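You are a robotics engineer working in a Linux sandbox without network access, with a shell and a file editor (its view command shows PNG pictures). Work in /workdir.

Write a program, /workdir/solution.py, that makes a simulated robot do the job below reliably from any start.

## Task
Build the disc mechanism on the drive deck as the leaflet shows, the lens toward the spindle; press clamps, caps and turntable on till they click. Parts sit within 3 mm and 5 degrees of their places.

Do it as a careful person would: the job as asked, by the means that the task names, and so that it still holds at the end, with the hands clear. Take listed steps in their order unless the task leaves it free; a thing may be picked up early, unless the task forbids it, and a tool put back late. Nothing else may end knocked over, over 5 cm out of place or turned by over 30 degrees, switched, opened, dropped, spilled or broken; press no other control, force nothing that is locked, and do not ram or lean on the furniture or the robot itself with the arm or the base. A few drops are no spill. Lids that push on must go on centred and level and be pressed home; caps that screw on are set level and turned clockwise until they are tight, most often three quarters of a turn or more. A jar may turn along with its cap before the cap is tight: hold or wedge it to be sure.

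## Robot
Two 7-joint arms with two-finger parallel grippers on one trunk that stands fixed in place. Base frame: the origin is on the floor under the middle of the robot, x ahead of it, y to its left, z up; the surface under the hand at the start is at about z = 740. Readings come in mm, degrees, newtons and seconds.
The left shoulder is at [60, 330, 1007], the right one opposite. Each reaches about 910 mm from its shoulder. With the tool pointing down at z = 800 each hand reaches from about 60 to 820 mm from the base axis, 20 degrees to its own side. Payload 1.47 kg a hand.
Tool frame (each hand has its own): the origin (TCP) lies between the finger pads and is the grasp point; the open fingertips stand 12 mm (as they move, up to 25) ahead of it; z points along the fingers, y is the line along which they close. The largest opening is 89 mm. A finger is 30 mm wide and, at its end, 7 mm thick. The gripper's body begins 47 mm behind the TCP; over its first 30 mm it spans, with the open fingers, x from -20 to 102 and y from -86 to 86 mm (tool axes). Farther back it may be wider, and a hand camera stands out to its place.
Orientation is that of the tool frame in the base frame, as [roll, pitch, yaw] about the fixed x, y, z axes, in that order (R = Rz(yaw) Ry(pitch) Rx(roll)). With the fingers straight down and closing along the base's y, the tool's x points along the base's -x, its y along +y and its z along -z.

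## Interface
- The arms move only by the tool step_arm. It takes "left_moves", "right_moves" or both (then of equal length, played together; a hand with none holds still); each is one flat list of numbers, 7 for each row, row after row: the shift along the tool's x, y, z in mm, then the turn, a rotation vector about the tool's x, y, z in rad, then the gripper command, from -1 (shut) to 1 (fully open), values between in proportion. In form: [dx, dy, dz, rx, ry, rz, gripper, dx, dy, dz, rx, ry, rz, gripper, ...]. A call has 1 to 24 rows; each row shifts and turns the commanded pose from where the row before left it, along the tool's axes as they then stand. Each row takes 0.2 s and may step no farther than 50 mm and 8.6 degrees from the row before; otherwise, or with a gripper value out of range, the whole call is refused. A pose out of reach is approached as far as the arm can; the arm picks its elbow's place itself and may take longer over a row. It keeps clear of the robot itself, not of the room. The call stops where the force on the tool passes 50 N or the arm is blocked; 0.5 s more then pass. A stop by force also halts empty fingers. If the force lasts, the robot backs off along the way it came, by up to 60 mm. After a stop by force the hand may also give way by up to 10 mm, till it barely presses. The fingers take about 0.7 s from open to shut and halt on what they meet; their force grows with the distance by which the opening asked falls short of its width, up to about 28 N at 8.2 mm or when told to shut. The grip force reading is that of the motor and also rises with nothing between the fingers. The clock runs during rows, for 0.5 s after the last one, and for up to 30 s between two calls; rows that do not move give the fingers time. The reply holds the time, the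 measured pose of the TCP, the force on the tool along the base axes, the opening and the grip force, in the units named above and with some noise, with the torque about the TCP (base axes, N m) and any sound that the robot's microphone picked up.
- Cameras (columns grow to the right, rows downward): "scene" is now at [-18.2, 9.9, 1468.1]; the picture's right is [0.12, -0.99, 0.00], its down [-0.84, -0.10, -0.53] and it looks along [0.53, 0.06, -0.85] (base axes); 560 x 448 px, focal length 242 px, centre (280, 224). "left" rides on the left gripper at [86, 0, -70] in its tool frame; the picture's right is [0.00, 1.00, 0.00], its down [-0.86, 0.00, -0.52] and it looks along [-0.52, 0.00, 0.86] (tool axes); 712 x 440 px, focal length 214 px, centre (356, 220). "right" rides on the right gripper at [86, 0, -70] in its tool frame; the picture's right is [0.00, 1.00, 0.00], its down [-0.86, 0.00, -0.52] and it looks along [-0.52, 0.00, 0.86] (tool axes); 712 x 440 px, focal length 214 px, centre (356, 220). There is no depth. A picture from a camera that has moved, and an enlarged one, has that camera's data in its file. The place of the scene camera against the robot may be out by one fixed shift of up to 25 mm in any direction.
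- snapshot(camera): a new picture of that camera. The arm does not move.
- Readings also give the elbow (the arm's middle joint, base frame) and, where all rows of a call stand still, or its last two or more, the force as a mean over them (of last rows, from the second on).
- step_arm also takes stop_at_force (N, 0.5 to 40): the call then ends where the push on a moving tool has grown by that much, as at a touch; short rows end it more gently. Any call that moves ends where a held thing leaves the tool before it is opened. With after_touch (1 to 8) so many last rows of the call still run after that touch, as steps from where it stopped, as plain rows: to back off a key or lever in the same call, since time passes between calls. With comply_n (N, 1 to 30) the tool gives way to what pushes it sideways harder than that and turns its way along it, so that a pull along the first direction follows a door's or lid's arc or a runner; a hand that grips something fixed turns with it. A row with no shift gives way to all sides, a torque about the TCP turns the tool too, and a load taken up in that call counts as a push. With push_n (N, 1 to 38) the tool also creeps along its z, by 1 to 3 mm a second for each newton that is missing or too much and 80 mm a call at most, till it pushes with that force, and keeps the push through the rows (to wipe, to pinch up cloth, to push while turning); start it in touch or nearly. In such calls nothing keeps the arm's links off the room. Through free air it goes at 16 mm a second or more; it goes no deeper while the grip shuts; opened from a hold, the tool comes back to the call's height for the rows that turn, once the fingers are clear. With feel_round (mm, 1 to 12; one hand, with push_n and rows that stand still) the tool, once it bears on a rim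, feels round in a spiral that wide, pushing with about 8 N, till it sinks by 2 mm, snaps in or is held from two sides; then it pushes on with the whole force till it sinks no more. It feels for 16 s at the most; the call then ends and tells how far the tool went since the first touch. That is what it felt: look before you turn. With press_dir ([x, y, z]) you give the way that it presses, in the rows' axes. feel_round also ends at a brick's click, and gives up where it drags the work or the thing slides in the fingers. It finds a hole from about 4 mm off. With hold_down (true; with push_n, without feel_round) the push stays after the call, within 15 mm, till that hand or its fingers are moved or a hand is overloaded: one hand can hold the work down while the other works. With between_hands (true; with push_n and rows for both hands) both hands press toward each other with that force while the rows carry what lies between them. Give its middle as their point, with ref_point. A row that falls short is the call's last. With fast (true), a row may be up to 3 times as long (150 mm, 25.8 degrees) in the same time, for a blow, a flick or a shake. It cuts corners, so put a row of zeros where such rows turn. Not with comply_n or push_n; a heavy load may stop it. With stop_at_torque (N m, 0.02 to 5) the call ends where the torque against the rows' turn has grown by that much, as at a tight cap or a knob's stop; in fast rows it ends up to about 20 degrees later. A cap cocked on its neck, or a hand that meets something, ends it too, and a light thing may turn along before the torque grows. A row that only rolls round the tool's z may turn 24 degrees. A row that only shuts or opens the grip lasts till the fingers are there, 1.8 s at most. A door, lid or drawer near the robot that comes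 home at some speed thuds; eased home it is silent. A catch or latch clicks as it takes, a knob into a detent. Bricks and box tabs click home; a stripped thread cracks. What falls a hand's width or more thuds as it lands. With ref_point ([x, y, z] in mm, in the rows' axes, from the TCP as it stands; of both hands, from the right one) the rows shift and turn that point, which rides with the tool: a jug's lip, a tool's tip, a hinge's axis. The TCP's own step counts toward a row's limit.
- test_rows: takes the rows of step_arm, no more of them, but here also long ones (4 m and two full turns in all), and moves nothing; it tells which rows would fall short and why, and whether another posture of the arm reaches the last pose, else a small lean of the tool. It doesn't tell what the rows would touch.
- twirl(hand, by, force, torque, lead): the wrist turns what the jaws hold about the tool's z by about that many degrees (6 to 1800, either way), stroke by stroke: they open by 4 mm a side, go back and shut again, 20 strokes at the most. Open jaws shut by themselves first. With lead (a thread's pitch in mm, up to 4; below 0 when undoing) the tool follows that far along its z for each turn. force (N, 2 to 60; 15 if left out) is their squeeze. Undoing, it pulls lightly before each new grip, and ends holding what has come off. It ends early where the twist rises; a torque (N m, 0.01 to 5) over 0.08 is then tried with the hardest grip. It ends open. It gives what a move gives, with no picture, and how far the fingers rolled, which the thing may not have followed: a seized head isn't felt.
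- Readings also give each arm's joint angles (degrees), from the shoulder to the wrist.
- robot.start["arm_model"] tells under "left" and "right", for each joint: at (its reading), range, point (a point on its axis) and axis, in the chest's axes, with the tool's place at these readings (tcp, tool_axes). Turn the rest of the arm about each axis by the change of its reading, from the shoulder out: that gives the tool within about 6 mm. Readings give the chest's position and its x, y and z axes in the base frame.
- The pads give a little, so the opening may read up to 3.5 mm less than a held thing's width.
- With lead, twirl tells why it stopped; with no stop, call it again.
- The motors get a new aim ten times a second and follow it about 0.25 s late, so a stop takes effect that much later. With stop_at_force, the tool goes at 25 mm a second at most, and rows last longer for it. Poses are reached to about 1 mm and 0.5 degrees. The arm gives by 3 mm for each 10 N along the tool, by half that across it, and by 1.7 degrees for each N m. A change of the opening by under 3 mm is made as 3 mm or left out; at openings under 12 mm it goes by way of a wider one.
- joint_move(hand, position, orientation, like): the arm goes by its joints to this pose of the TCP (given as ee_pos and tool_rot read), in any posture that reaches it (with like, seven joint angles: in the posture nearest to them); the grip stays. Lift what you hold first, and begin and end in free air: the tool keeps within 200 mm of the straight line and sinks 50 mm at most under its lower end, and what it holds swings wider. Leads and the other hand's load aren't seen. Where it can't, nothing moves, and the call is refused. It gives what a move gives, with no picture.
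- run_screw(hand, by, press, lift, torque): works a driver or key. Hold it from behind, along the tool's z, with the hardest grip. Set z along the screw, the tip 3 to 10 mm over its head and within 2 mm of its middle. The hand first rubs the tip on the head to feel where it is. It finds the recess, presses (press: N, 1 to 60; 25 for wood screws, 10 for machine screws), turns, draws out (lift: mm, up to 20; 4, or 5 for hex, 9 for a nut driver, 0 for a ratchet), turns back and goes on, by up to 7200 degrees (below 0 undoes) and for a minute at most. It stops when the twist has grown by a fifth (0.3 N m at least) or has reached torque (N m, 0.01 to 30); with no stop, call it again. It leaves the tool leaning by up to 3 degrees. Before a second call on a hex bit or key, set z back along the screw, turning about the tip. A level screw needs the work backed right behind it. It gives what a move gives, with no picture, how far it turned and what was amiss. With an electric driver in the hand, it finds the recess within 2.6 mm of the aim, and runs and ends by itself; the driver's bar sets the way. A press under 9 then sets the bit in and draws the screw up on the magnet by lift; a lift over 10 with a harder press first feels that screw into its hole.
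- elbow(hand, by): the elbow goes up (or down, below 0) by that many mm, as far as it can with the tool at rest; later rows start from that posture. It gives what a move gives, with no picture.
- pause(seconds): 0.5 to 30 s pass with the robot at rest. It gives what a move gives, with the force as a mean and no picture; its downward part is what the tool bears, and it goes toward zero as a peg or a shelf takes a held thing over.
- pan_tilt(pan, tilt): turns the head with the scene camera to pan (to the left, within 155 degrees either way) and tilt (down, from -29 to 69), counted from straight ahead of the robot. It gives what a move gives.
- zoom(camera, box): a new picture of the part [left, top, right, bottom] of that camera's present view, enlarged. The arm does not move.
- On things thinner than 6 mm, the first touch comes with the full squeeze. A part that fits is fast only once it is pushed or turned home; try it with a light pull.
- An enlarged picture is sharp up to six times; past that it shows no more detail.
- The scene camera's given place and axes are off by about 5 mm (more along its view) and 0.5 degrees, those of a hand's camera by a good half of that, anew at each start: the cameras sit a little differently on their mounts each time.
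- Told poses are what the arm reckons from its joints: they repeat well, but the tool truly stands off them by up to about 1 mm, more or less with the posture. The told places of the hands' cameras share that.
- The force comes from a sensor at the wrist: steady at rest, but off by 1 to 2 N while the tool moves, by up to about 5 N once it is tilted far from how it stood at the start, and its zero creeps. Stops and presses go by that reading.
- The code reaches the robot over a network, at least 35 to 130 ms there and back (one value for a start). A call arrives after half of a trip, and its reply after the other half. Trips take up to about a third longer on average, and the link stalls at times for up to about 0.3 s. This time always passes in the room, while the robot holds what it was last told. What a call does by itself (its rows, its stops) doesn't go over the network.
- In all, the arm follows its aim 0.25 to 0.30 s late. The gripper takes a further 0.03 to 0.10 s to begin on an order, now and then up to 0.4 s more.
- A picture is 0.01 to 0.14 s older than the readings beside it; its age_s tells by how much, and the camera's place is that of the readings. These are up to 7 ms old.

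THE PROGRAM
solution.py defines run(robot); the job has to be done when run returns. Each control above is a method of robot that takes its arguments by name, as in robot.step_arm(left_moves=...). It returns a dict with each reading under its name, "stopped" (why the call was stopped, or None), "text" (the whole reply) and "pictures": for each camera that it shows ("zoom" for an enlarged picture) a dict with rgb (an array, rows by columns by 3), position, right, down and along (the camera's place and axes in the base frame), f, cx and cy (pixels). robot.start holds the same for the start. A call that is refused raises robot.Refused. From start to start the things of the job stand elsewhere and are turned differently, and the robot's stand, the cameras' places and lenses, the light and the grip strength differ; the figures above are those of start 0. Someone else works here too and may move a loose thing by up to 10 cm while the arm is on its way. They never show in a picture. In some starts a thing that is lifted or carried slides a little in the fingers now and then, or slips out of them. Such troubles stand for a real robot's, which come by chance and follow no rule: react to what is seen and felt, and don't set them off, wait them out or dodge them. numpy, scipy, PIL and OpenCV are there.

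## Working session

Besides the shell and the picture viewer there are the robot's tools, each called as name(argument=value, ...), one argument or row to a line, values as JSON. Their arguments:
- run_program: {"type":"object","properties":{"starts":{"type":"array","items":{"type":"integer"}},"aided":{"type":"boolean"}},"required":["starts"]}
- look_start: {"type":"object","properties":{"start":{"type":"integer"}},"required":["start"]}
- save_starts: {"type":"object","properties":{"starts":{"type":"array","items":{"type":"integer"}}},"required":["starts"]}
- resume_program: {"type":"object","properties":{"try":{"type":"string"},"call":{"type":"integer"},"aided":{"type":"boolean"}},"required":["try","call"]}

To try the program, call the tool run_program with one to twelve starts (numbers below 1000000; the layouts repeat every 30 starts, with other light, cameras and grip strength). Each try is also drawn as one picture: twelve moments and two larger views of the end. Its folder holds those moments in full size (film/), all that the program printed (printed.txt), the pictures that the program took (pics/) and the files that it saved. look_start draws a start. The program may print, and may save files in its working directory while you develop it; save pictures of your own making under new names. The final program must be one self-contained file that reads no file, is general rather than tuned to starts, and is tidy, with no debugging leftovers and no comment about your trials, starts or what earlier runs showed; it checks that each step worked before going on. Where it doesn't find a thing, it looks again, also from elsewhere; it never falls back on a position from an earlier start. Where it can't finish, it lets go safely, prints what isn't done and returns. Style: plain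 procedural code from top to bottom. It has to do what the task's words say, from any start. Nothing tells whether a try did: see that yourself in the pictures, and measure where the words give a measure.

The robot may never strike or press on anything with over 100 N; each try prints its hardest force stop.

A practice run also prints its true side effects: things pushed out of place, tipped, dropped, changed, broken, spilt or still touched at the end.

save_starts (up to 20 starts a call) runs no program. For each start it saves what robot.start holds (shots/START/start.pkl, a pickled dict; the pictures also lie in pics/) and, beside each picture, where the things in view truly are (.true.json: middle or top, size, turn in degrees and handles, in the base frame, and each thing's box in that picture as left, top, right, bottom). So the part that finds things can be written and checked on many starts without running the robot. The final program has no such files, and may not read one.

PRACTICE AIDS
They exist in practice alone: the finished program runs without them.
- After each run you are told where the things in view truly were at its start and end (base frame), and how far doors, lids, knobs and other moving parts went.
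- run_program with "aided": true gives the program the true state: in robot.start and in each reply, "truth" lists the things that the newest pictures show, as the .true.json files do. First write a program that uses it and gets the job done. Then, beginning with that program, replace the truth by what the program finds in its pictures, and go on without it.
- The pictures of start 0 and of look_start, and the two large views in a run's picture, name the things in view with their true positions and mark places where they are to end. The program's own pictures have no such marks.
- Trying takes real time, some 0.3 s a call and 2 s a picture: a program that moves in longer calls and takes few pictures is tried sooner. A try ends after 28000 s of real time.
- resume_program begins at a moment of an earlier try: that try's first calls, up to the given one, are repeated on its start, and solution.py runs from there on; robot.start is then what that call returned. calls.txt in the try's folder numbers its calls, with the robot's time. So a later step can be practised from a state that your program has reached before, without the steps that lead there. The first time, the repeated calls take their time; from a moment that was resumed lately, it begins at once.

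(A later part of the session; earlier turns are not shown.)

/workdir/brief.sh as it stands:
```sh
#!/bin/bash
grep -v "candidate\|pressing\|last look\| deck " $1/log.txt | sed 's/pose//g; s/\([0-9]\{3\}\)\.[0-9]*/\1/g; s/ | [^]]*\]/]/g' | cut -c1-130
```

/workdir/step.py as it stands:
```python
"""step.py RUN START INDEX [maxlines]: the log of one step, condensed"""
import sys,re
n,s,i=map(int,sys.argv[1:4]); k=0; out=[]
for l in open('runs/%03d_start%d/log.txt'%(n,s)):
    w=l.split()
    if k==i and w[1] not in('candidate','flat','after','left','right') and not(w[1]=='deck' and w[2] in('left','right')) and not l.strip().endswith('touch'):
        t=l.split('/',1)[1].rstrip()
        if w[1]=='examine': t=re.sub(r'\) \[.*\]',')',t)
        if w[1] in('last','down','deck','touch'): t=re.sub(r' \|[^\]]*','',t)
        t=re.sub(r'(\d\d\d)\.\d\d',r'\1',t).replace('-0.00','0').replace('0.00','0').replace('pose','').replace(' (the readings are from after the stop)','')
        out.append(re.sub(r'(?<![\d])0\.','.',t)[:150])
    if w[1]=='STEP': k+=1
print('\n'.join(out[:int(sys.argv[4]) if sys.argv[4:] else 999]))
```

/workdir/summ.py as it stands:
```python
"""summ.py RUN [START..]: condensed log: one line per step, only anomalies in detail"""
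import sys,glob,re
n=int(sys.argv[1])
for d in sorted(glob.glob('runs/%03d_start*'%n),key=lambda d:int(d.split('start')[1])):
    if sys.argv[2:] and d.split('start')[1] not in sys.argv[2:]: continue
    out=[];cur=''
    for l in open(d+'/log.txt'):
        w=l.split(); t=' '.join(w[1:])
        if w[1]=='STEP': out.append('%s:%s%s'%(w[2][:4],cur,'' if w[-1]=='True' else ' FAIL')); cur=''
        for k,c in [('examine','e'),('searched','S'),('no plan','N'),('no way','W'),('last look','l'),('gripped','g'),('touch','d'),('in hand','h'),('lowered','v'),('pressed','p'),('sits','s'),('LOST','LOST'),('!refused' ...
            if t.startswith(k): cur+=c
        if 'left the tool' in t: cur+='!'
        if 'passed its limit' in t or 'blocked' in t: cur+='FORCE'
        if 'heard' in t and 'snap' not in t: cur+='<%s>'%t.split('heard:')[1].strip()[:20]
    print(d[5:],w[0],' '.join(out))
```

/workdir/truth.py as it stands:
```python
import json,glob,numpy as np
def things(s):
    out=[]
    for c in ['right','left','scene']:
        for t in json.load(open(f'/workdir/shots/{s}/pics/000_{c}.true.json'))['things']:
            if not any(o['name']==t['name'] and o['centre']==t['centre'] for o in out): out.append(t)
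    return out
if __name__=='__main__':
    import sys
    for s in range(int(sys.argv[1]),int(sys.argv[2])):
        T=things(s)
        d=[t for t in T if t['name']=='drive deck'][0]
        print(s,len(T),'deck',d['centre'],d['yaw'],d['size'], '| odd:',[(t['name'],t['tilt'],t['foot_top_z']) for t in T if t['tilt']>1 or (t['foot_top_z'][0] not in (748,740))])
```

```bash
cd /workdir && export OMP_NUM_THREADS=1 OPENBLAS_NUM_THREADS=1 && ./brief.sh runs/031_start68 | tail -60; ls runs/031_start68 runs/031_start68/film
```

```text
1283/c617/k99 lowered [-0.13 0.47 0.44] [-0.30 -0.30 0.40]
1298/c622/k99   !call 622 step_arm None heard: snap
1298/c622/k99 pressed 18 825 [-4.10 3.10 15.80] True
1303/c625/k99 STEP cap True
1314/c634/k101 examine cap 5.64 0.47 0.71 ([246 234 741] z[0.02 0.01 1.00] h-0.0) [-0.53 0.10 1.81] 0
1315/c634/k101 planned []
1315/c634/k101 plan right 4.51 25 True ([246 234 767] z[0.00 0.00 -1.00] h75.0)
1321/c641/k102 down [-0.03 -0.41 0.43] [-0.10 -0.10 0.60]
1323/c643/k102 gripped 12.80 24.10 [-0.30 -0.10 -0.20] [-0.03 -0.41 0.43]
1329/c649/k102 in hand [0.68 0.68] [0.13 0.15 0.02]
1338/c656/k104   !call 656 step_arm stopped in row 7 (right hand): touch 
1338/c656/k104 lowered [0.64 0.21 7.36] [0.00 0.20 1.30]
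1364/c657/k104   !call 657 step_arm stopped in row 5 (right hand): it sank and bears again, or is held from two sides the right to
1367/c658/k104 felt [0.64 8.01 -0.54]
1371/c661/k104 in hand [0.66 0.66] [-0.53 -0.15 -0.09]
1378/c666/k106   !call 666 step_arm stopped in row 5 (right hand): touch 
1378/c666/k106 lowered [0.44 0.64 6.76] [-0.30 0.00 1.20]
1403/c667/k106   !call 667 step_arm stopped in row 5 (right hand): it sank and bears again, or is held from two sides the right to
1406/c668/k106 felt [0.44 8.24 -0.94]
1410/c671/k106 in hand [0.66 0.66] [0.05 -0.03 -0.04]
1417/c676/k108   !call 676 step_arm stopped in row 6 (right hand): touch 
1417/c676/k108 lowered [0.45 0.51 6.65] [-0.20 -0.10 1.10]
1444/c677/k108   !call 677 step_arm stopped in row 5 (right hand): it sank and bears again, or is held from two sides the right to
1447/c678/k108 felt [0.55 8.41 -0.95]
1451/c679/k108 set down ([306 216 775] z[-0.00 -0.00 -1.00] h60.0) [65.72 38.32 -0.00 95.62 -0.00 46.06 5.72]
1460/c683/k108   !call 683 step_arm stopped in row 6 (right hand): touch 
1460/c683/k108 touch [0.29 0.24 -0.18] [-0.40 0.00 0.90]
1476/c695/k109 examine cap 7.58 0.50 0.90 ([307 216 749] z[0.00 -0.01 1.00] h-0.0) [0.42 -0.41 1.51] 0
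1476/c695/k109 planned []
1476/c695/k109 plan left 4.52 25 True ([307 216 775] z[-0.00 0.00 -1.00] h-30.0)
1485/c704/k110 down [-0.35 -0.20 0.73] [0.60 -0.60 0.10]
1488/c706/k110 gripped 12.80 28.10 [0.60 -0.30 0.10] [-0.55 0.10 -0.17]
1497/c712/k110 in hand [0.65 0.65] [-0.42 -0.34 -0.14]
1505/c719/k112   !call 719 step_arm stopped in row 5 (left hand): touch 
1505/c719/k112 lowered [0.36 0.23 7.20] [0.20 -0.80 -0.50]
1532/c720/k112   !call 720 step_arm stopped in row 5 (left hand): it sank and bears again, or is held from two sides the left tool
1532/c720/k112 felt [7.96 1.13 -0.60]
1536/c723/k112 in hand [0.66 0.66] [0.07 0.23 -0.09]
1544/c730/k114   !call 730 step_arm stopped in row 3 (left hand): touch 
1544/c730/k114 lowered [-0.42 -0.00 7.19] [0.40 -0.30 0.20]
1591/c731/k114   !call 731 step_arm None the left tool went since the first touch: [0.0, 0.2, 0.0]
1593/c732/k114 felt [-0.92 1.00 6.99]
1597/c735/k114 in hand [0.67 0.67] [-0.21 -0.01 -0.05]
1605/c742/k116   !call 742 step_arm stopped in row 3 (left hand): touch 
1605/c742/k116 lowered [-0.26 -0.66 7.45] [0.70 -0.30 -0.30]
1634/c743/k116   !call 743 step_arm stopped in row 5 (left hand): it sank and bears again, or is held from two sides the left tool
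1636/c744/k116 felt [6.54 -5.16 -0.55]
1639/c745/k116 set down ([305 206 774] z[-0.00 0.00 -1.00] h-30.0) [26.73 -11.93 0.00 168 0.00 23.65 -3.28]
1648/c749/k116   !call 749 step_arm stopped in row 6 (left hand): touch 
1648/c749/k116 touch [-0.29 -0.01 0.06] [0.40 -0.10 0.20]
1665/c761/k117 examine cap -2.90 0.08 0.00 ([322 221 748] z[-0.04 -0.00 1.00] h-0.0) [0.37 -0.05 0.47] 0
1667/c761/k117 examine cap 0.01 0.10 0.00 ([333 232 752] z[-0.67 -0.62 0.42] h-157) [0.14 0.16 -0.03] 1200
1669/c762/k117   !call 762 step_arm None heard: thud
1719/c778/k120 lead -1.07 ([412 58.97 793] z[0.71 0.71 0.00] h45.0)
1797/c809/k129 lead -1.07 ([412 58.97 793] z[0.71 0.71 0.00] h45.0)
1797/c809/k129 searched cap None
1861/c825/k132 lead -0.76 ([415 73.97 812] z[0.26 -0.97 0.00] h-75.0)
1938/c855/k141 lead -0.76 ([415 73.97 812] z[0.26 -0.97 0.00] h-75.0)
1938/c855/k141 searched cap None
1938/c855/k141 STEP cap False
runs/031_start68:
calls.txt
film
film.png
keep
log.txt
pics
printed.txt
solution.py

runs/031_start68/film:
00_0s.png
01_43s.png
02_78s.png
03_162s.png
04_224s.png
05_307s.png
06_422s.png
07_581s.png
08_758s.png
09_937s.png
10_1111s.png
11_1255s.png
```

```bash
cd /workdir && export OMP_NUM_THREADS=1 OPENBLAS_NUM_THREADS=1 && python3 summ.py 31 | sed 's/\b[a-z]*:elghvs\b/./g; s/\b[a-z]*:elghvp*\b/./g; s/R//g; s/clam:elgdelghvp/./g; s/rail:elgv\b/./g'
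```

```text
031_start47 2538/c1208/k165 . . . . rail:eeleleleleelelelelelelelgSeelelelelelelg!eleelelelgv . . pick:elelelghvs crea:eleeSelelelghvs . . . . . .
031_start66 1384/c705/k104 . . . rail:eelgv . . clam:elgdelghv . . . . . . . .
031_start67 1429/c716/k104 . . . . . . . . . . . . . . .
031_start68 1938/c855/k141 . . . . . . . . . oran:eeSelghvs whit:eeSeeSelghvs . . cap:elghvhvhvdelghvhvhvdee<thud>SS FAIL
031_start69 1532/c734/k104 . . . . . . clam:elgdelghv . . . . blue:eelghvs . . .
031_start70 1638/c801/k110 . . . . . clam:elgdelgdelghvp . . . oran:eleeSelghvs . . . . .
031_start71 1455/c747/k105 . . . . rail:eelgv . . . . . . . . . .
031_start72 1563/c774/k109 gear:eelghvs gear:eelghvs . rail:eelgv rail:elgvvvdelgv clam:eelgdelghvp . . . . whit:eelghvs . . . turn:eelghvpp
031_start73 1920/c922/k120 gear:elg!<thud>WLOSTeeelghvs gear:elg!WLOSTeSelghvs . rail:eelgv . clam:elgdelgdelghvp clam:elgdelgdelghv pick:eeSelg!<thud>WLOSTeeelghvs . . . . . . .
031_start74 1591/c767/k103 . . . . . . clam:elgdelgdelghvp pick:elg!WLOST!e . . . . . . .
031_start75 1466/c744/k113 gear:eleeSelghvs . spin:Selghvs . . . . . . . . . . . .
031_start76 1474/c787/k114 . . . . rail:elgvelgvelgv . . . . . . . . . .
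```

```bash
cd /workdir && export OMP_NUM_THREADS=1 OPENBLAS_NUM_THREADS=1 && python3 step.py 31 68 12 40; cat devutil.py; ls runs/031_start68/keep | sed -n 95,125p; cat runs/031_start68/printed.txt
```

```text
c595/k96 examine cap 3.36 .68 .38 ([538 413 748] z[-.01 0 1.00] h.0) 0
c595/k96 planned []
c595/k96 plan left 4.52 25 True ([538 413 775] z[0 0 -1.00] h15.0)
c599/k96 last look .94 [-.47 .15 0]
c604/k97 down [-.15 .31 .23] [0 -.10 -.10]
c606/k97 gripped 12.80 23.40 [.20 -.30 0] [-.05 .41 .33 | .02 .32 -.10]
c612/k97 in hand [.87 .87] [-.12 -.34 .15 | -.01 .12 0]
c614/k98 deck .69 [.45 .04 -.02]
c617/k99 lowered [-.13 .47 .44 | .01 -.15 -.35] [-.30 -.30 .40]
c618/k99 pressing [0 -.10 -.10 | 0 0 0] [-1.60 .70 4.20]
c619/k99 pressing [0 -.10 -.20 | 0 0 0] [-3.30 2.20 8.30]
c620/k99 pressing [-.10 -.10 -.20 | -.12 -.16 0] [-2.50 1.40 11.00]
c621/k99 pressing [-.10 -.20 -.30 | -.12 -.16 0] [-3.90 2.70 15.40]
c622/k99   !call 622 step_arm None heard: snap
c622/k99 pressing [-.20 -.20 -1.20 | -.12 -.16 .10] [-4.10 3.10 15.80]
c622/k99 pressed 18 825 [-4.10 3.10 15.80] True
c625/k99 STEP cap True
import json,glob,cv2,numpy as np,pickle,sys,os,time,types
def loadpic(f):
    d=json.load(open(f[:-4]+'.json'))
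    d={k:(np.array(v) if isinstance(v,list) else v) for k,v in d.items()}
    d['rgb']=cv2.imread(f)[...,::-1].copy(); return d
def source():
    return ''.join(open(f).read() for f in sorted(glob.glob('/workdir/src/[a-z]_*.py')))
def load(g):
    for f in sorted(glob.glob('/workdir/src/[a-z]_*.py')): exec(compile(open(f).read(),f,'exec'),g)
load(globals())
def overlay(view,items,gain=1.0,reach=None,crop=None,size=None):
    im=np.clip(view.rgb.astype('f4')*gain,0,255).astype('u1').copy(); allp=[]
    for model,frame in items:
        e=edges_in_view(view,model,frame)
        if len(e)<1: continue
        px,_=project(view,place(frame,e[:,:3])); allp.append(px)
        q=match_edges(view,e,frame,reach)[3] if reach else np.ones(len(e))
        for p,w in zip(px,q): cv2.circle(im,(int(round(p[0]*16)),int(round(p[1]*16))),14,(255,0,255) if w<.4 else (0,255,0),-1,cv2.LINE_AA,4)
    if crop and allp:
        p=np.vstack(allp); c=(p.min(0)+p.max(0))/2; h=(p.max(0)-p.min(0)).max()/2*crop+4
        s=size/(2*h); im=cv2.warpAffine(im,np.array([[s,0,size/2-s*c[0]],[0,s,size/2-s*c[1]]]),(size,size),flags=cv2.INTER_AREA if s<1 else cv2.INTER_CUBIC)
    elif crop: im=cv2.resize(im,(size,size))
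    return im
def sheet(ims,cols,out='v/a.png',labels=None):
    H=max(i.shape[0] for i in ims); W=max(i.shape[1] for i in ims)
    ims=[np.pad(i,((0,H-i.shape[0]),(0,W-i.shape[1]),(0,0))) for i in ims]
    if labels:
        for i,l in zip(ims,labels): cv2.putText(i,str(l),(3,13),0,.42,(0,0,0),3); cv2.putText(i,str(l),(3,13),0,.42,(255,255,0),1)
    while len(ims)%cols: ims.append(np.zeros_like(ims[0]))
    cv2.imwrite('/workdir/'+out,np.vstack([np.hstack(ims[i:i+cols]) for i in range(0,len(ims),cols)])[...,::-1])
def edge_report(model,pairs,reaches=(1.,.6,.4,.25,.2),minq=.35):
    """per-edge offsets from (view, frame) pairs"""
    for e in edge_list(model.solids,model.marks,model.spacing):
        if len(e)<2: continue
        rnd=abs(e[0,3:]@e[-1,3:])<.9999
        c=e[:,:3].mean(0)
        if rnd: B=np.stack([np.tile(X,(len(e),1)),np.tile(Y,(len(e),1)),np.tile(Z,(len(e),1)),unit(e[:,:3]-c)],2)
        else: B=np.tile(np.eye(3)[None],(len(e),1,1))
        vis=[]
        for v,f in pairs:
            eye=place(inverse(f),v.camera[:3,3])
            vis.append((cast(model,eye,e[:,:3]-eye).min(1)>1)&in_sight(v,place(f,e[:,:3])))
        x=np.zeros(B.shape[2]); Q=[]
        for r in reaches:
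            N=np.eye(len(x))*.3; b=-x*.02; Q=[]
            for (v,f),m in zip(pairs,vis):
                if m.sum()<2: continue
                e2=e[m].copy(); e2[:,:3]+=B[m]@x
                P,n,d,q=match_edges(v,e2,f,r); J=np.einsum('ni,nij->nj',n@f[:3,:3],B[m])
                N+=J.T@(J*q[:,None]); b+=J.T@(q*d); Q.append(q)
            x+=np.linalg.solve(N,b)
        if Q and np.concatenate(Q).mean()>minq and len(np.concatenate(Q))>6:
            if rnd: r=np.linalg.norm(e[0,:3]-c); print('circ',np.r_[c,r].round(1),'->',(np.r_[c,r]+x).round(2),'q%.2f'%np.concatenate(Q).mean())
            else: print('line','xyz'[np.abs(e[0,3:]).argmax()],c.round(1),'->',(c+x).round(2),'q%.2f'%np.concatenate(Q).mean())
def alledges(m,eye): return np.vstack([m.edges,outline(m,eye)])
def param_fit(build,P,groups,reaches=(1.,.8,.6,.5,.4,.3,.25,.2,.15,.15),fixed=(),soft=1.0):
    """groups: list of dict(views, frame, known). P: dict of params"""
    names=[k for k in P if k not in fixed]; P=dict(P); n=len(names)
    for r in reaches:
        M=build(SimpleNamespace(**P)); Ms=[build(SimpleNamespace(**{**P,k:P[k]+1e-5})) for k in names]
        N=np.eye(n+6*len(groups)); N[:n,:n]*=soft/r**2; b=np.zeros(len(N)); Q=[]
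        for gi,g in enumerate(groups):
            f=g['frame']; sl=slice(n+6*gi,n+6*gi+6); N[sl,sl]=firmness(4*r,20*r)+g['known'][1]; b[sl]=g['known'][1]@offset(g['known'][0],f)
            for v in g['views']:
                eye=place(inverse(f),v.camera[:3,3]); e=alledges(M,eye)
                m=(cast(M,eye,e[:,:3]-eye).min(1)>1)&in_sight(v,place(f,e[:,:3]))&(np.abs((unit(e[:,:3]-eye)*e[:,3:]).sum(1))<.96)
                if m.sum()<4: continue
                pts,nr,d,q=match_edges(v,e[m],f,r); nl=nr@f[:3,:3]
                J=np.zeros((m.sum(),len(N)))
                for j,M2 in enumerate(Ms):
                    e2=alledges(M2,eye)
                    if e2.shape==e.shape:
                        dd=(e2[m,:3]-e[m,:3])/1e-5; dd[np.abs(dd).max(1)>50]=0; J[:,j]=(dd*nl).sum(1)
                J[:,sl]=np.c_[nr,np.cross(pts-f[:3,3],nr)]
                w=q/(.25+r)**2; N+=J.T@(J*w[:,None]); b+=J.T@(w*d); Q.append(q)
        x=np.linalg.solve(N,b)
        for j,k in enumerate(names): P[k]+=x[j]
        for gi,g in enumerate(groups): g['frame']=nudged(g['frame'],x[n+6*gi:n+6*gi+6])
    print(' '.join(f'{k}={P[k]:.2f}' for k in P),'| q %.2f'%np.concatenate(Q).mean())
    return P,build(SimpleNamespace(**P))
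def note(*a): pass
def keep(*a,**k): pass
def restore(f):
    d=pickle.load(open(f,'rb'))
    for v in d['views']: v.rgb=cv2.imdecode(v.rgb,1)
    vars(cell).update(d['state'])
    if 'leads' not in d['state']: cell.leads={k:[] for k in SHAPES}
    for p in getattr(cell,'parts',[]): vars(p).setdefault('faint',0)
    return d
def rundir(n): return glob.glob('/workdir/runs/%03d_*'%n)[0]
def kept(n,i): return restore(glob.glob(rundir(n)+'/keep/%03d_*'%i)[0])
def rdir(n,s=None): return glob.glob('/workdir/runs/%03d_start%s'%(n,'*' if s is None else s))[0]
def keeps(n,s=None,tag='*'): return sorted(glob.glob(rdir(n,s)+'/keep/*_%s.pkl'%tag))
def K(n,s,i): return restore(glob.glob(rdir(n,s)+'/keep/%03d_*'%i)[0])
def ray(v,px,frame=np.eye(4)):
    c=inverse(frame)@v.camera; return c[:3,3],unit(c[:3,:3]@np.r_[(np.array(px)-v.centre)/v.f,1])
def tri(rays):
    A=sum(np.eye(3)-np.outer(d,d) for o,d in rays); b=sum((np.eye(3)-np.outer(d,d))@o for o,d in rays); p=np.linalg.solve(A,b)
    return p.round(1),[round(np.linalg.norm(np.cross(p-o,d)),1) for o,d in rays]
KIND={'silver spindle motor':'spindle motor','gold gear motor':'gear motor','large cream gear':'cream gear','white gear':'white gear','orange gear':'orange gear','small blue gear':'blue gear','steel guide rail':'rail','laser pickup':'pickup','red gear cap':'cap','green rail clamp':'clamp','black turntable':'turntable'}
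from truth import things as true_things
TILES={2:11,**{s:12 for s in (7,8,10,11,13,15,16,17,18)}}
def tiles(s,n=None):
    vs=[]
    for f in keeps(n or TILES[s],s):
        if f.endswith('step.pkl'): break
        if f.endswith('tile.pkl'): vs+=restore(f)['views']
    return vs

def surveyed(n,s):
    c='/workdir/v/leaf_%d_%d.npy'%(n,s)
    if not os.path.exists(c):
        ov=restore(keeps(n,s,'overview')[0])['views']; find_mat(ov); find_leaflet(ov); np.save(c,cell.leaflet)
    vs=[hiding(v,[(DECK_BLOCK,cell.deck)]) for v in tiles(s,n)]
    cell.mat=fit(vs,MAT_TOP,cell.mat,(6,4,3,2,1.5,1,.7),lying_flat(cell.mat))[0]
    fit_leaflet(vs,np.load(c))
    cell.leads={k:[] for k in SHAPES}; cell.blanks={k:[] for k in SHAPES}
    return vs
095_step.pkl
096_examine.pkl
097_last.pkl
098_held.pkl
099_deck.pkl
100_step.pkl
101_examine.pkl
102_last.pkl
103_held.pkl
104_deck.pkl
105_held.pkl
106_deck.pkl
107_held.pkl
108_deck.pkl
109_examine.pkl
110_last.pkl
111_held.pkl
112_deck.pkl
113_held.pkl
114_deck.pkl
115_held.pkl
116_deck.pkl
117_examine.pkl
118_search.pkl
119_searchdeck.pkl
120_searchdeck.pkl
121_tile.pkl
122_tile.pkl
123_tile.pkl
124_search.pkl
125_tile.pkl
Not fitted: cap, turntable
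```

```bash
cd /workdir && cat src/a_head.py src/b_shape.py src/c_models.py
```

```text
"""Build the disc mechanism on the drive deck, in the order of the leaflet.

Every thing is known by a model of boxes and cones, whose edges are fitted to the pictures of the
hand cameras. Each part is found, taken, looked at in the fingers, set in by feel and checked.
Lengths are in mm and angles in degrees; a pose is a 4 x 4 matrix, in the base frame unless told.
"""
from functools import lru_cache
from itertools import product
from types import SimpleNamespace

import cv2
import numpy as np
from scipy import ndimage
from scipy.optimize import least_squares
from scipy.spatial.transform import Rotation

X, Y, Z = np.eye(3)
TABLE_Z, MAT_Z = 740.0, 748.0

cell = SimpleNamespace()  # what is known of the robot and the things; filled in by run


# ---------------------------------------------------------------- poses

def unit(v):
    return v / np.maximum(np.linalg.norm(v, axis=-1, keepdims=True), 1e-9)


def pose(position=(0, 0, 0), axes=np.eye(3)):
    result = np.eye(4)
    result[:3, :3], result[:3, 3] = axes, position
    return result


def shift(x=0.0, y=0.0, z=0.0):
    return pose((x, y, z))


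def turn(axis, degrees):
    return pose(axes=Rotation.from_rotvec(unit(np.asarray(axis, float)) * np.radians(degrees)).as_matrix())


def inverse(frame):
    return pose(-frame[:3, :3].T @ frame[:3, 3], frame[:3, :3].T)


def place(frame, points):
    return np.asarray(points, float) @ frame[:3, :3].T + frame[:3, 3]


def angle(a, b):
    return np.degrees(np.arccos(np.clip(unit(a) @ unit(b), -1, 1)))


def heading(frame):
    return np.degrees(np.arctan2(frame[1, 0], frame[0, 0]))


def rotation_vector(axes):
    return cv2.Rodrigues(np.ascontiguousarray(axes))[0].ravel()


def nudged(frame, step):
    """The pose shifted by step[:3] and turned about its own origin by step[3:] (rad)."""
    return pose(frame[:3, 3] + step[:3], cv2.Rodrigues(np.array(step[3:], float))[0] @ frame[:3, :3])


def offset(frame, reference):
    """The step that takes the reference to the pose."""
    return np.r_[frame[:3, 3] - reference[:3, 3], rotation_vector(frame[:3, :3] @ reference[:3, :3].T)]


def aligning(a, b):
    """The smallest turn that takes direction a to direction b."""
    axis = np.cross(a, b)
    if np.linalg.norm(axis) < 1e-9:
        axis = np.cross(a, X if abs(a[0]) < 0.9 else Y)
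    return turn(axis, angle(a, b))


# ---------------------------------------------------------------- shapes

PAINTS = {  # ranges of log(red / green), log(green / blue) and log brightness, all against the mat's grey
    'black': ((-0.3, 0.12), (-0.35, 0.15), (-4, -0.6)), 'white': ((-0.03, 0.04), (-0.05, 0.05), (0.08, 1)),
    'blue': ((-0.8, -0.2), (-0.8, -0.25), (-1, 1)), 'green': ((-0.9, -0.25), (0.12, 0.55), (-1.3, 1)),
    'red': ((0.55, 1.6), (-0.06, 0.2), (-0.9, 1)), 'orange': ((0.32, 0.7), (0.26, 1.3), (-0.7, 1)),
    'gold': ((0.08, 0.34), (0.45, 1.5), (-0.9, 1)), 'cream': ((0.02, 0.1), (0.11, 0.25), (-0.1, 1)),
    'steel': ((-0.05, 0.1), (-0.07, 0.14), (-0.7, 1))}


def box(x0, x1, y0, y1, z0, z1, paint=None):
    return [SimpleNamespace(round=False, low=np.minimum([x0, y0, z0], [x1, y1, z1]).astype(float),
                            high=np.maximum([x0, y0, z0], [x1, y1, z1]).astype(float), paint=paint)]


def lathe(profile, paint=None, at=(0, 0)):
    """Cones about an upright axis, from a rising list of (radius, height)."""
    return [SimpleNamespace(round=True, at=np.array(at, float), r0=r0, z0=z0, r1=r1, z1=z1, paint=paint,
                            low=np.r_[np.subtract(at, max(r0, r1)), z0], high=np.r_[np.add(at, max(r0, r1)), z1])
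            for (r0, z0), (r1, z1) in zip(profile, profile[1:]) if z1 > z0]


def circle(centre, radius, spacing):
    """Points and tangents round a level circle."""
    count = max(8, int(2 * np.pi * radius / spacing))
    a = (np.arange(count) + 0.5) * 2 * np.pi / count
    ring = np.c_[np.cos(a), np.sin(a), np.zeros(count)]
    return np.c_[centre + radius * ring, np.cross(Z, ring)]


def line(a, b, spacing):
    """Points and tangents along a straight edge."""
    count = int(round(np.linalg.norm(b - a) / spacing))
    along = (np.arange(count)[:, None] + 0.5) / max(count, 1)
    return np.c_[a + along * (b - a), np.tile(unit(b - a), (count, 1))]


def edge_list(solids, marks, spacing):
    """The solids' sharp edges, and the level circles (x, y, z, radius) marked on them."""
    edges, circles = [], set(marks)
    for s in solids:
        if s.round:
            circles |= {(*s.at, s.z0, s.r0), (*s.at, s.z1, s.r1)}
            continue
        for axis in range(3):
            for corner in ((0, 0), (0, 1), (1, 0), (1, 1)):
                a = np.where(np.insert(corner, axis, 0), s.high, s.low)
                b = np.where(np.insert(corner, axis, 1), s.high, s.low)
                edges.append(line(a, b, spacing))
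    return edges + [circle(np.array(c[:3]), c[3], spacing) for c in sorted(circles)]


def shape(solids, marks=(), spacing=1.5):
    """A model: its solids, and points on its edges."""
    boxes, cones = [s for s in solids if not s.round], [s for s in solids if s.round]
    edges = np.vstack(edge_list(solids, marks, spacing))
    low, high = edges[:, :3].min(0), edges[:, :3].max(0)
    middle = (low + high) / 2
    hoops = [circle(np.array([*s.at, z]), s.r0, 3) for s in cones for z in np.arange(s.z0 + 3, s.z1 - 1, 3)]
    return SimpleNamespace(
        solids=solids, spacing=spacing, edges=edges, points=np.vstack([edges, *hoops])[:, :3],
        low=low, high=high, middle=middle, radius=np.linalg.norm(edges[:, :3] - middle, axis=1).max(),
        bounds=np.array([[s.low, s.high] for s in boxes + cones]),
        boxes=np.array([[s.low, s.high] for s in boxes]).reshape(-1, 2, 3),
        cones=np.array([[*s.at, s.r0, s.z0, s.r1, s.z1] for s in cones]).reshape(-1, 6),
        paints=np.array([list(PAINTS).index(s.paint) if s.paint else -1 for s in boxes + cones]))


def cast(model, eye, rays, inset=0.06):
    """How far along each ray from the eye each solid is met, in ray lengths; inf for a miss."""
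    rays = np.where(np.abs(rays) < 1e-9, 1e-9, rays)[:, None, :]
    a = (model.boxes[:, 0] + inset - eye) / rays
    b = (model.boxes[:, 1] - inset - eye) / rays
    enter, leave = np.minimum(a, b).max(2), np.maximum(a, b).min(2)
    cones = model.cones
    to_axis, flat = cones[:, :2] - eye[:2], rays[:, 0, :2]
    square = (flat ** 2).sum(1)[:, None]
    nearest = flat @ to_axis.T / square
    radius = np.minimum(cones[:, 2], cones[:, 4]) - inset
    spread = nearest ** 2 - ((to_axis ** 2).sum(1) - radius ** 2) / square
    half = np.where(spread > 0, np.sqrt(np.abs(spread)), -1e6)
    a = (cones[:, 3] + inset - eye[2]) / rays[..., 2]
    b = (cones[:, 5] - inset - eye[2]) / rays[..., 2]
    enter = np.hstack([enter, np.maximum(nearest - half, np.minimum(a, b))])
    leave = np.hstack([leave, np.minimum(nearest + half, np.maximum(a, b))])
    return np.where((enter < leave) & (leave > 0), enter, np.inf)


def outline(model, eye):
    """Points and tangents on the sides of the model's cones where the eye sees them end."""
    found = [np.zeros((0, 6))]
    for x, y, r0, z0, r1, z1 in model.cones:
        cosine = (r0 + (r1 - r0) / (z1 - z0) * (eye[2] - z0)) / max(np.hypot(eye[0] - x, eye[1] - y), 1e-6)
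        if abs(cosine) < 1 and z1 - z0 > model.spacing:
            for a in np.arctan2(eye[1] - y, eye[0] - x) + np.arccos(cosine) * np.array([-1, 1]):
                found.append(line(np.array([x + r0 * np.cos(a), y + r0 * np.sin(a), z0]),
                                  np.array([x + r1 * np.cos(a), y + r1 * np.sin(a), z1]), model.spacing))
    return np.vstack(found)


def visible_edges(model, eye):
    edges = np.vstack([model.edges, outline(model, eye)])
    return edges[cast(model, eye, edges[:, :3] - eye).min(1) > 1]


# ---------------------------------------------------------------- the things of the job

PINS = {'cream gear': (-72.0, 6.8, 58), 'orange gear': (-68.5, -37.7, 52),
        'white gear': (62.0, 38.0, 58), 'blue gear': (-38.0, 30.8, 52)}
SPINDLE_RING, MOTOR_RINGS = (2.0, -10.0), ((-88.0, -45.0), (86.8, 38.0))
SADDLES_X, RAILS_Y = (30.0, 98.0), (10.0, -30.0)
RAIL_WIDTH, RAIL_LENGTH = 4, 75
RAIL_ENDS = np.outer((-37, 37), Z)  # where its bright side ends


def deck_shape():
    solids = box(-111.7, 111.7, -71.7, 71.7, 0, 8) + box(-105.6, 105.6, -65.7, 65.7, 17.5, 19.9)
    marks = []
    for at in ((98, -58), (0, -58), (0, 58), (-98, 58)):
        solids += lathe([(2.7, 20), (2.7, 20.7)], at=at)
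    for x, y, top in PINS.values():
        solids += lathe([(4, 20), (4, 35.1), (2, 35.1), (2, top - 3.8), (0.8, top)], at=(x, y))
    for at in (SPINDLE_RING, *MOTOR_RINGS):
        solids += lathe([(14.8, 20), (14.8, 25.9)], at=at)
        marks.append((*at, 25.9, 13.5))
    for x, outward in zip(SADDLES_X, (-1, 1)):
        solids += box(x - 3.9, x + 3.9, -35.9, 15.9, 20, 29.7) + box(x - 3.9, x + 3.9, -22.9, 2.9, 29.7, 34)
        for y in (0, -20):
            solids += lathe([(1.8, 34), (1.8, 39.4), (0.7, 42)], at=(x, y))
        for y in RAILS_Y:
            solids += box(x - 4, x + 4, y + 3.6, y + 5.5, 29.7, 33.9) + box(x - 4, x + 4, y - 3.6, y - 5.5, 29.7, 33.9)
            solids += box(x + 5.2 * outward, x + 7 * outward, y - 5.6, y + 5.6, 29.7, 33.9)
    return shape(solids, marks, 2.0)


def sides(x, y, z, width):
    """The ends of a level rectangle's sides, each with the width of the line that it makes in a picture."""
    corners = [(x, y, z), (-x, y, z), (-x, -y, z), (x, -y, z)]
    return [(corners[index - 1], corner, width) for index, corner in enumerate(corners)]


def gear_shape(radius, paint):
    solids = lathe([(radius - 0.8, 0), (radius - 0.8, 4), (6.45, 4), (6.45, 14.8)], paint)
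    return shape(solids, [(0, 0, 14.8, 2.15), (0, 0, 4, radius + 0.7), (0, 0, 4.85, radius - 3.45)], 1.2)


MOTOR_BODY = [(11, 0), (12, 0.9), (12, 12.9), (11, 14)]
SHAPES = {
    'gear motor': shape(lathe(MOTOR_BODY, 'gold') + lathe([(5, 15.5), (5, 22)], 'steel'), (), 1.2),
    'spindle motor': shape(lathe(MOTOR_BODY, 'steel') + lathe([(3.4, 14), (3.4, 15.3)], 'gold')
                           + lathe([(1.5, 15.3), (1.5, 22.4), (0.6, 25)], 'steel'), (), 1.2),
    'rail': shape(lathe([(2, -37.5), (2, 37.5)]), (), 1.2),
    'clamp': shape(box(-4.5, 4.5, -25, 25, 0, 4, 'green') + box(-4.45, 4.45, -6, 6, 4, 13.6, 'green'),
                   [(0, y, z, 2.3) for y in (-10, 10) for z in (0, 4)], 1.2),
    'pickup': shape(box(-13.6, 13.6, -14.9, 14.9, 0, 18, 'steel') + box(-10, 10, -25.8, 25.8, 8.2, 11.9, 'steel')
                    + box(-10, 10, 23, 25.3, 4, 8.2, 'steel') + box(-10, 10, -23, -25.3, 4, 8.2, 'steel')
                    + box(4, 13, -11, 11, 18, 18.7, 'orange')
                    + lathe([(5.45, 18), (5.45, 18.5)], 'black', (-5, 0))
                    + lathe([(3.4, 18.5), (3.4, 19.3)], 'blue', (-5, 0)), (), 1.5),
    'cream gear': gear_shape(28, 'cream'),
    'orange gear': gear_shape(16, 'orange'),
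    'white gear': gear_shape(20, 'white'),
    'blue gear': gear_shape(13, 'blue'),
    'cap': shape(lathe([(6.5, 0), (6.5, 10.8), (5.5, 11.95)], 'red'), [(0, 0, 8.2, 6.5), (0, 0, 0, 2.2)], 0.9),
    'turntable': shape(lathe([(14, 0), (14, 2.35), (7, 2.35), (7, 10.2)], 'black')
                       + lathe([(7.2, 10.2), (7.2, 11.8), (5.5, 13.85)], 'gold'), (), 1.2),
}
MARK = {'gear motor': 'gold', 'clamp': 'green', 'pickup': 'orange', 'cream gear': 'cream', 'orange gear': 'orange',
        'blue gear': 'blue', 'cap': 'red', 'turntable': 'black'}
LEAST_SCORE = {'cap': 3, 'clamp': 3.5, 'blue gear': 5, 'cream gear': 4.5, 'turntable': 5, 'orange gear': 5.5,
               'gear motor': 4.5, 'pickup': 4.5, 'white gear': 4.5, 'spindle motor': 3.3, 'rail': 2.8}  # plainest first
UPRIGHT, UPSIDE_DOWN, ALL_ROUND = (np.eye(4), [0]), (turn(X, 180), [0]), range(0, 360, 15)
LIES = {kind: [UPRIGHT] for kind in SHAPES} | {  # attitudes, each with the yaws that differ
    'rail': [(turn(Y, 90), range(0, 180, 3))], 'clamp': [(turn(Y, 90), range(0, 360, 8))],
    'pickup': [(np.eye(4), range(0, 360, 8))], 'cap': [UPRIGHT, UPSIDE_DOWN]}
RARELY_LIES = {
    'gear motor': [(turn(Y, 90), ALL_ROUND), (turn(Y, 128), ALL_ROUND), UPSIDE_DOWN],
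    'spindle motor': [(turn(Y, 90), ALL_ROUND), (turn(Y, 134), ALL_ROUND)],
    'rail': [(turn(Y, 90 - slope), range(0, 360, 3)) for slope in (7, 12)],
    'clamp': [(turn(Y, degrees), range(0, 180, 8)) for degrees in (0, 180)],
    'pickup': [(turn(*tilt), range(0, 360, 10)) for tilt in ((X, 90), (X, 270), (Y, 90), (Y, 176), (Y, 270))],
    'cream gear': [UPSIDE_DOWN, (turn(Y, 154), ALL_ROUND)], 'white gear': [UPSIDE_DOWN, (turn(Y, 143), ALL_ROUND)],
    'orange gear': [UPSIDE_DOWN, (turn(Y, 134), ALL_ROUND)], 'blue gear': [UPSIDE_DOWN, (turn(Y, 124), ALL_ROUND)],
    'cap': [(turn(Y, 90), ALL_ROUND)], 'turntable': [UPSIDE_DOWN, (turn(Y, 123), ALL_ROUND)]}
HOLDS = {  # upright grips, the best first: the width, the fingertips' height over the part's origin, and the yaws
    'gear motor': [(24, 7.5, ALL_ROUND), (24, 10, ALL_ROUND)],
    'spindle motor': [(24, 7.5, ALL_ROUND), (24, 10, ALL_ROUND)],
    'rail': [(RAIL_WIDTH, -5, (0, 180)), (RAIL_WIDTH, -3.2, (0, 180)), (RAIL_LENGTH, -1.7, (90, 270)),
             (RAIL_WIDTH, -1.5, (0, 180))],
    'clamp': [(9, 5.5, (90, 270)), (9, 9.5, (90, 270))],
    'pickup': [(30, 13, (0, 180)), (28, 9.5, (90, 270))],
    'cap': [(13, 2.5, ALL_ROUND), (13, 8.6, ALL_ROUND)],
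    'turntable': [(14, 4, ALL_ROUND), (14, 8.8, ALL_ROUND)],
} | {gear: [(13, 6, ALL_ROUND), (13, 9.5, ALL_ROUND)] for gear in PINS}
STEPS = (  # the leaflet's order: the kind, its seat on the deck, and how far over its seat it first meets the deck
    [('gear motor', shift(*ring, 20), 6) for ring in MOTOR_RINGS] + [('spindle motor', shift(*SPINDLE_RING, 20), 6)]
    + [('rail', shift(64, y, 32.3) @ turn(Y, 90), 4) for y in RAILS_Y]
    + [('clamp', shift(x, -10, 34), 8) for x in SADDLES_X] + [('pickup', shift(64, -10, 26), 8)]
    + [(gear, shift(x, y, 35.4), top - 35.4) for gear, (x, y, top) in PINS.items()]
    + [('cap', shift(*PINS[gear][:2], 51), 7) for gear in ('cream gear', 'white gear')]
    + [('turntable', shift(*SPINDLE_RING, 36), 9)])
CLICKS = ('clamp', 'cap', 'turntable')
DECK = deck_shape()
DECK_TOP = shape(box(-105.6, 105.6, -65.7, 65.7, 0, 20), (), 50)  # counts as ground, which fingertips may touch
DECK_BODY = shape(box(-112, 112, -72, 72, 0, 8) + box(-106, 106, -66, 66, 8, 17) + DECK.solids[2:], (), 50)
DECK_BLOCK = shape(box(-113, 113, -73, 73, 0, 21), (), 50)
DECK_LEVELS = (20, 26, 32, 39, 45, 51, 58)  # heights at which a stray part may lie on the deck
MAT = shape(box(-160, 160, -380, 380, -40, 0), (), 8)
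MAT_TOP = shape(box(-160, 160, -380, 380, -0.2, 0), (), 8)
MAT_BLOCK = shape(box(-161, 161, -381, 381, -40, 0), (), 50)
TABLE_EDGE = ((-203, -700, -8), (-203, 700, -8), 12)
MAT_BORDERS = sides(160, 380, 0, 5) + sides(160, 380, -8, 5) + [TABLE_EDGE]
DECK_BORDERS = sides(105.6, 65.7, 19, 4) + sides(111, 71, 4, 3)
STANDS = shape([s for x in (30.5, 71.5) for y in (-182, -238) for s in box(x - 7, x + 7, y - 3, y + 3, 0, 13)])
LEAFLET = shape(box(0, 3, -210, 210, 0, 297), (), 8)
LEAFLET_BLOCK = shape(box(0, 130, -215, 215, 0, 297), (), 50)  # with the props behind it
LEAFLET_LEAN = 30
SURROUNDINGS = shape(  # in the mat's frame: the rack on the left, the wall, and the cloth and bench on the right
    box(-830, 90, 620, 1000, 578, 624) + box(-830, 90, 620, 1000, -748, 330) + box(40, 90, 620, 670, 330, 1050)
    + box(-830, -780, 620, 670, 330, 1050) + box(520, 700, -1000, 1000, -748, 1050)
    + box(70, 300, -680, -475, -8, 45) + box(25, 70, -680, -540, -8, 45) + box(-200, 500, -1300, -680, -8, 230), (), 40)


def tip_ahead(gap):
    """How far the fingertips stand ahead of the TCP at this opening."""
    return 24.75 - 53 + np.sqrt(53 ** 2 - ((gap - 19) / 2) ** 2)


def finger_solids(gap):
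    tip, solids = tip_ahead(gap), []
    for side in (-1, 1):
        inner = side * gap / 2
        solids += box(-15, 15, inner, inner + side * 7, tip - 40, tip)
        solids += box(-8, 8, inner + side * 7, inner + side * 12.5, tip - 40, tip - 7)
        solids += box(-14, 14, inner + side * 3, inner + side * 24, -50, tip - 36)
        solids += box(-7, 7, inner + side * 24, side * (0.35 * gap + 55), -75, tip - 52)
    return solids


HAND_BODY = (box(-27, 27, -53, 53, -100, -46) + box(-38, 38, -56, 53, -250, -100) + box(-58, -27, -17, 17, -123, -79))
HAND_CAMERA = box(74, 100, -16, 16, -100, -63) + box(100, 111, -16, 16, -95, -72) + box(30, 80, -7, 7, -128, -88)
```

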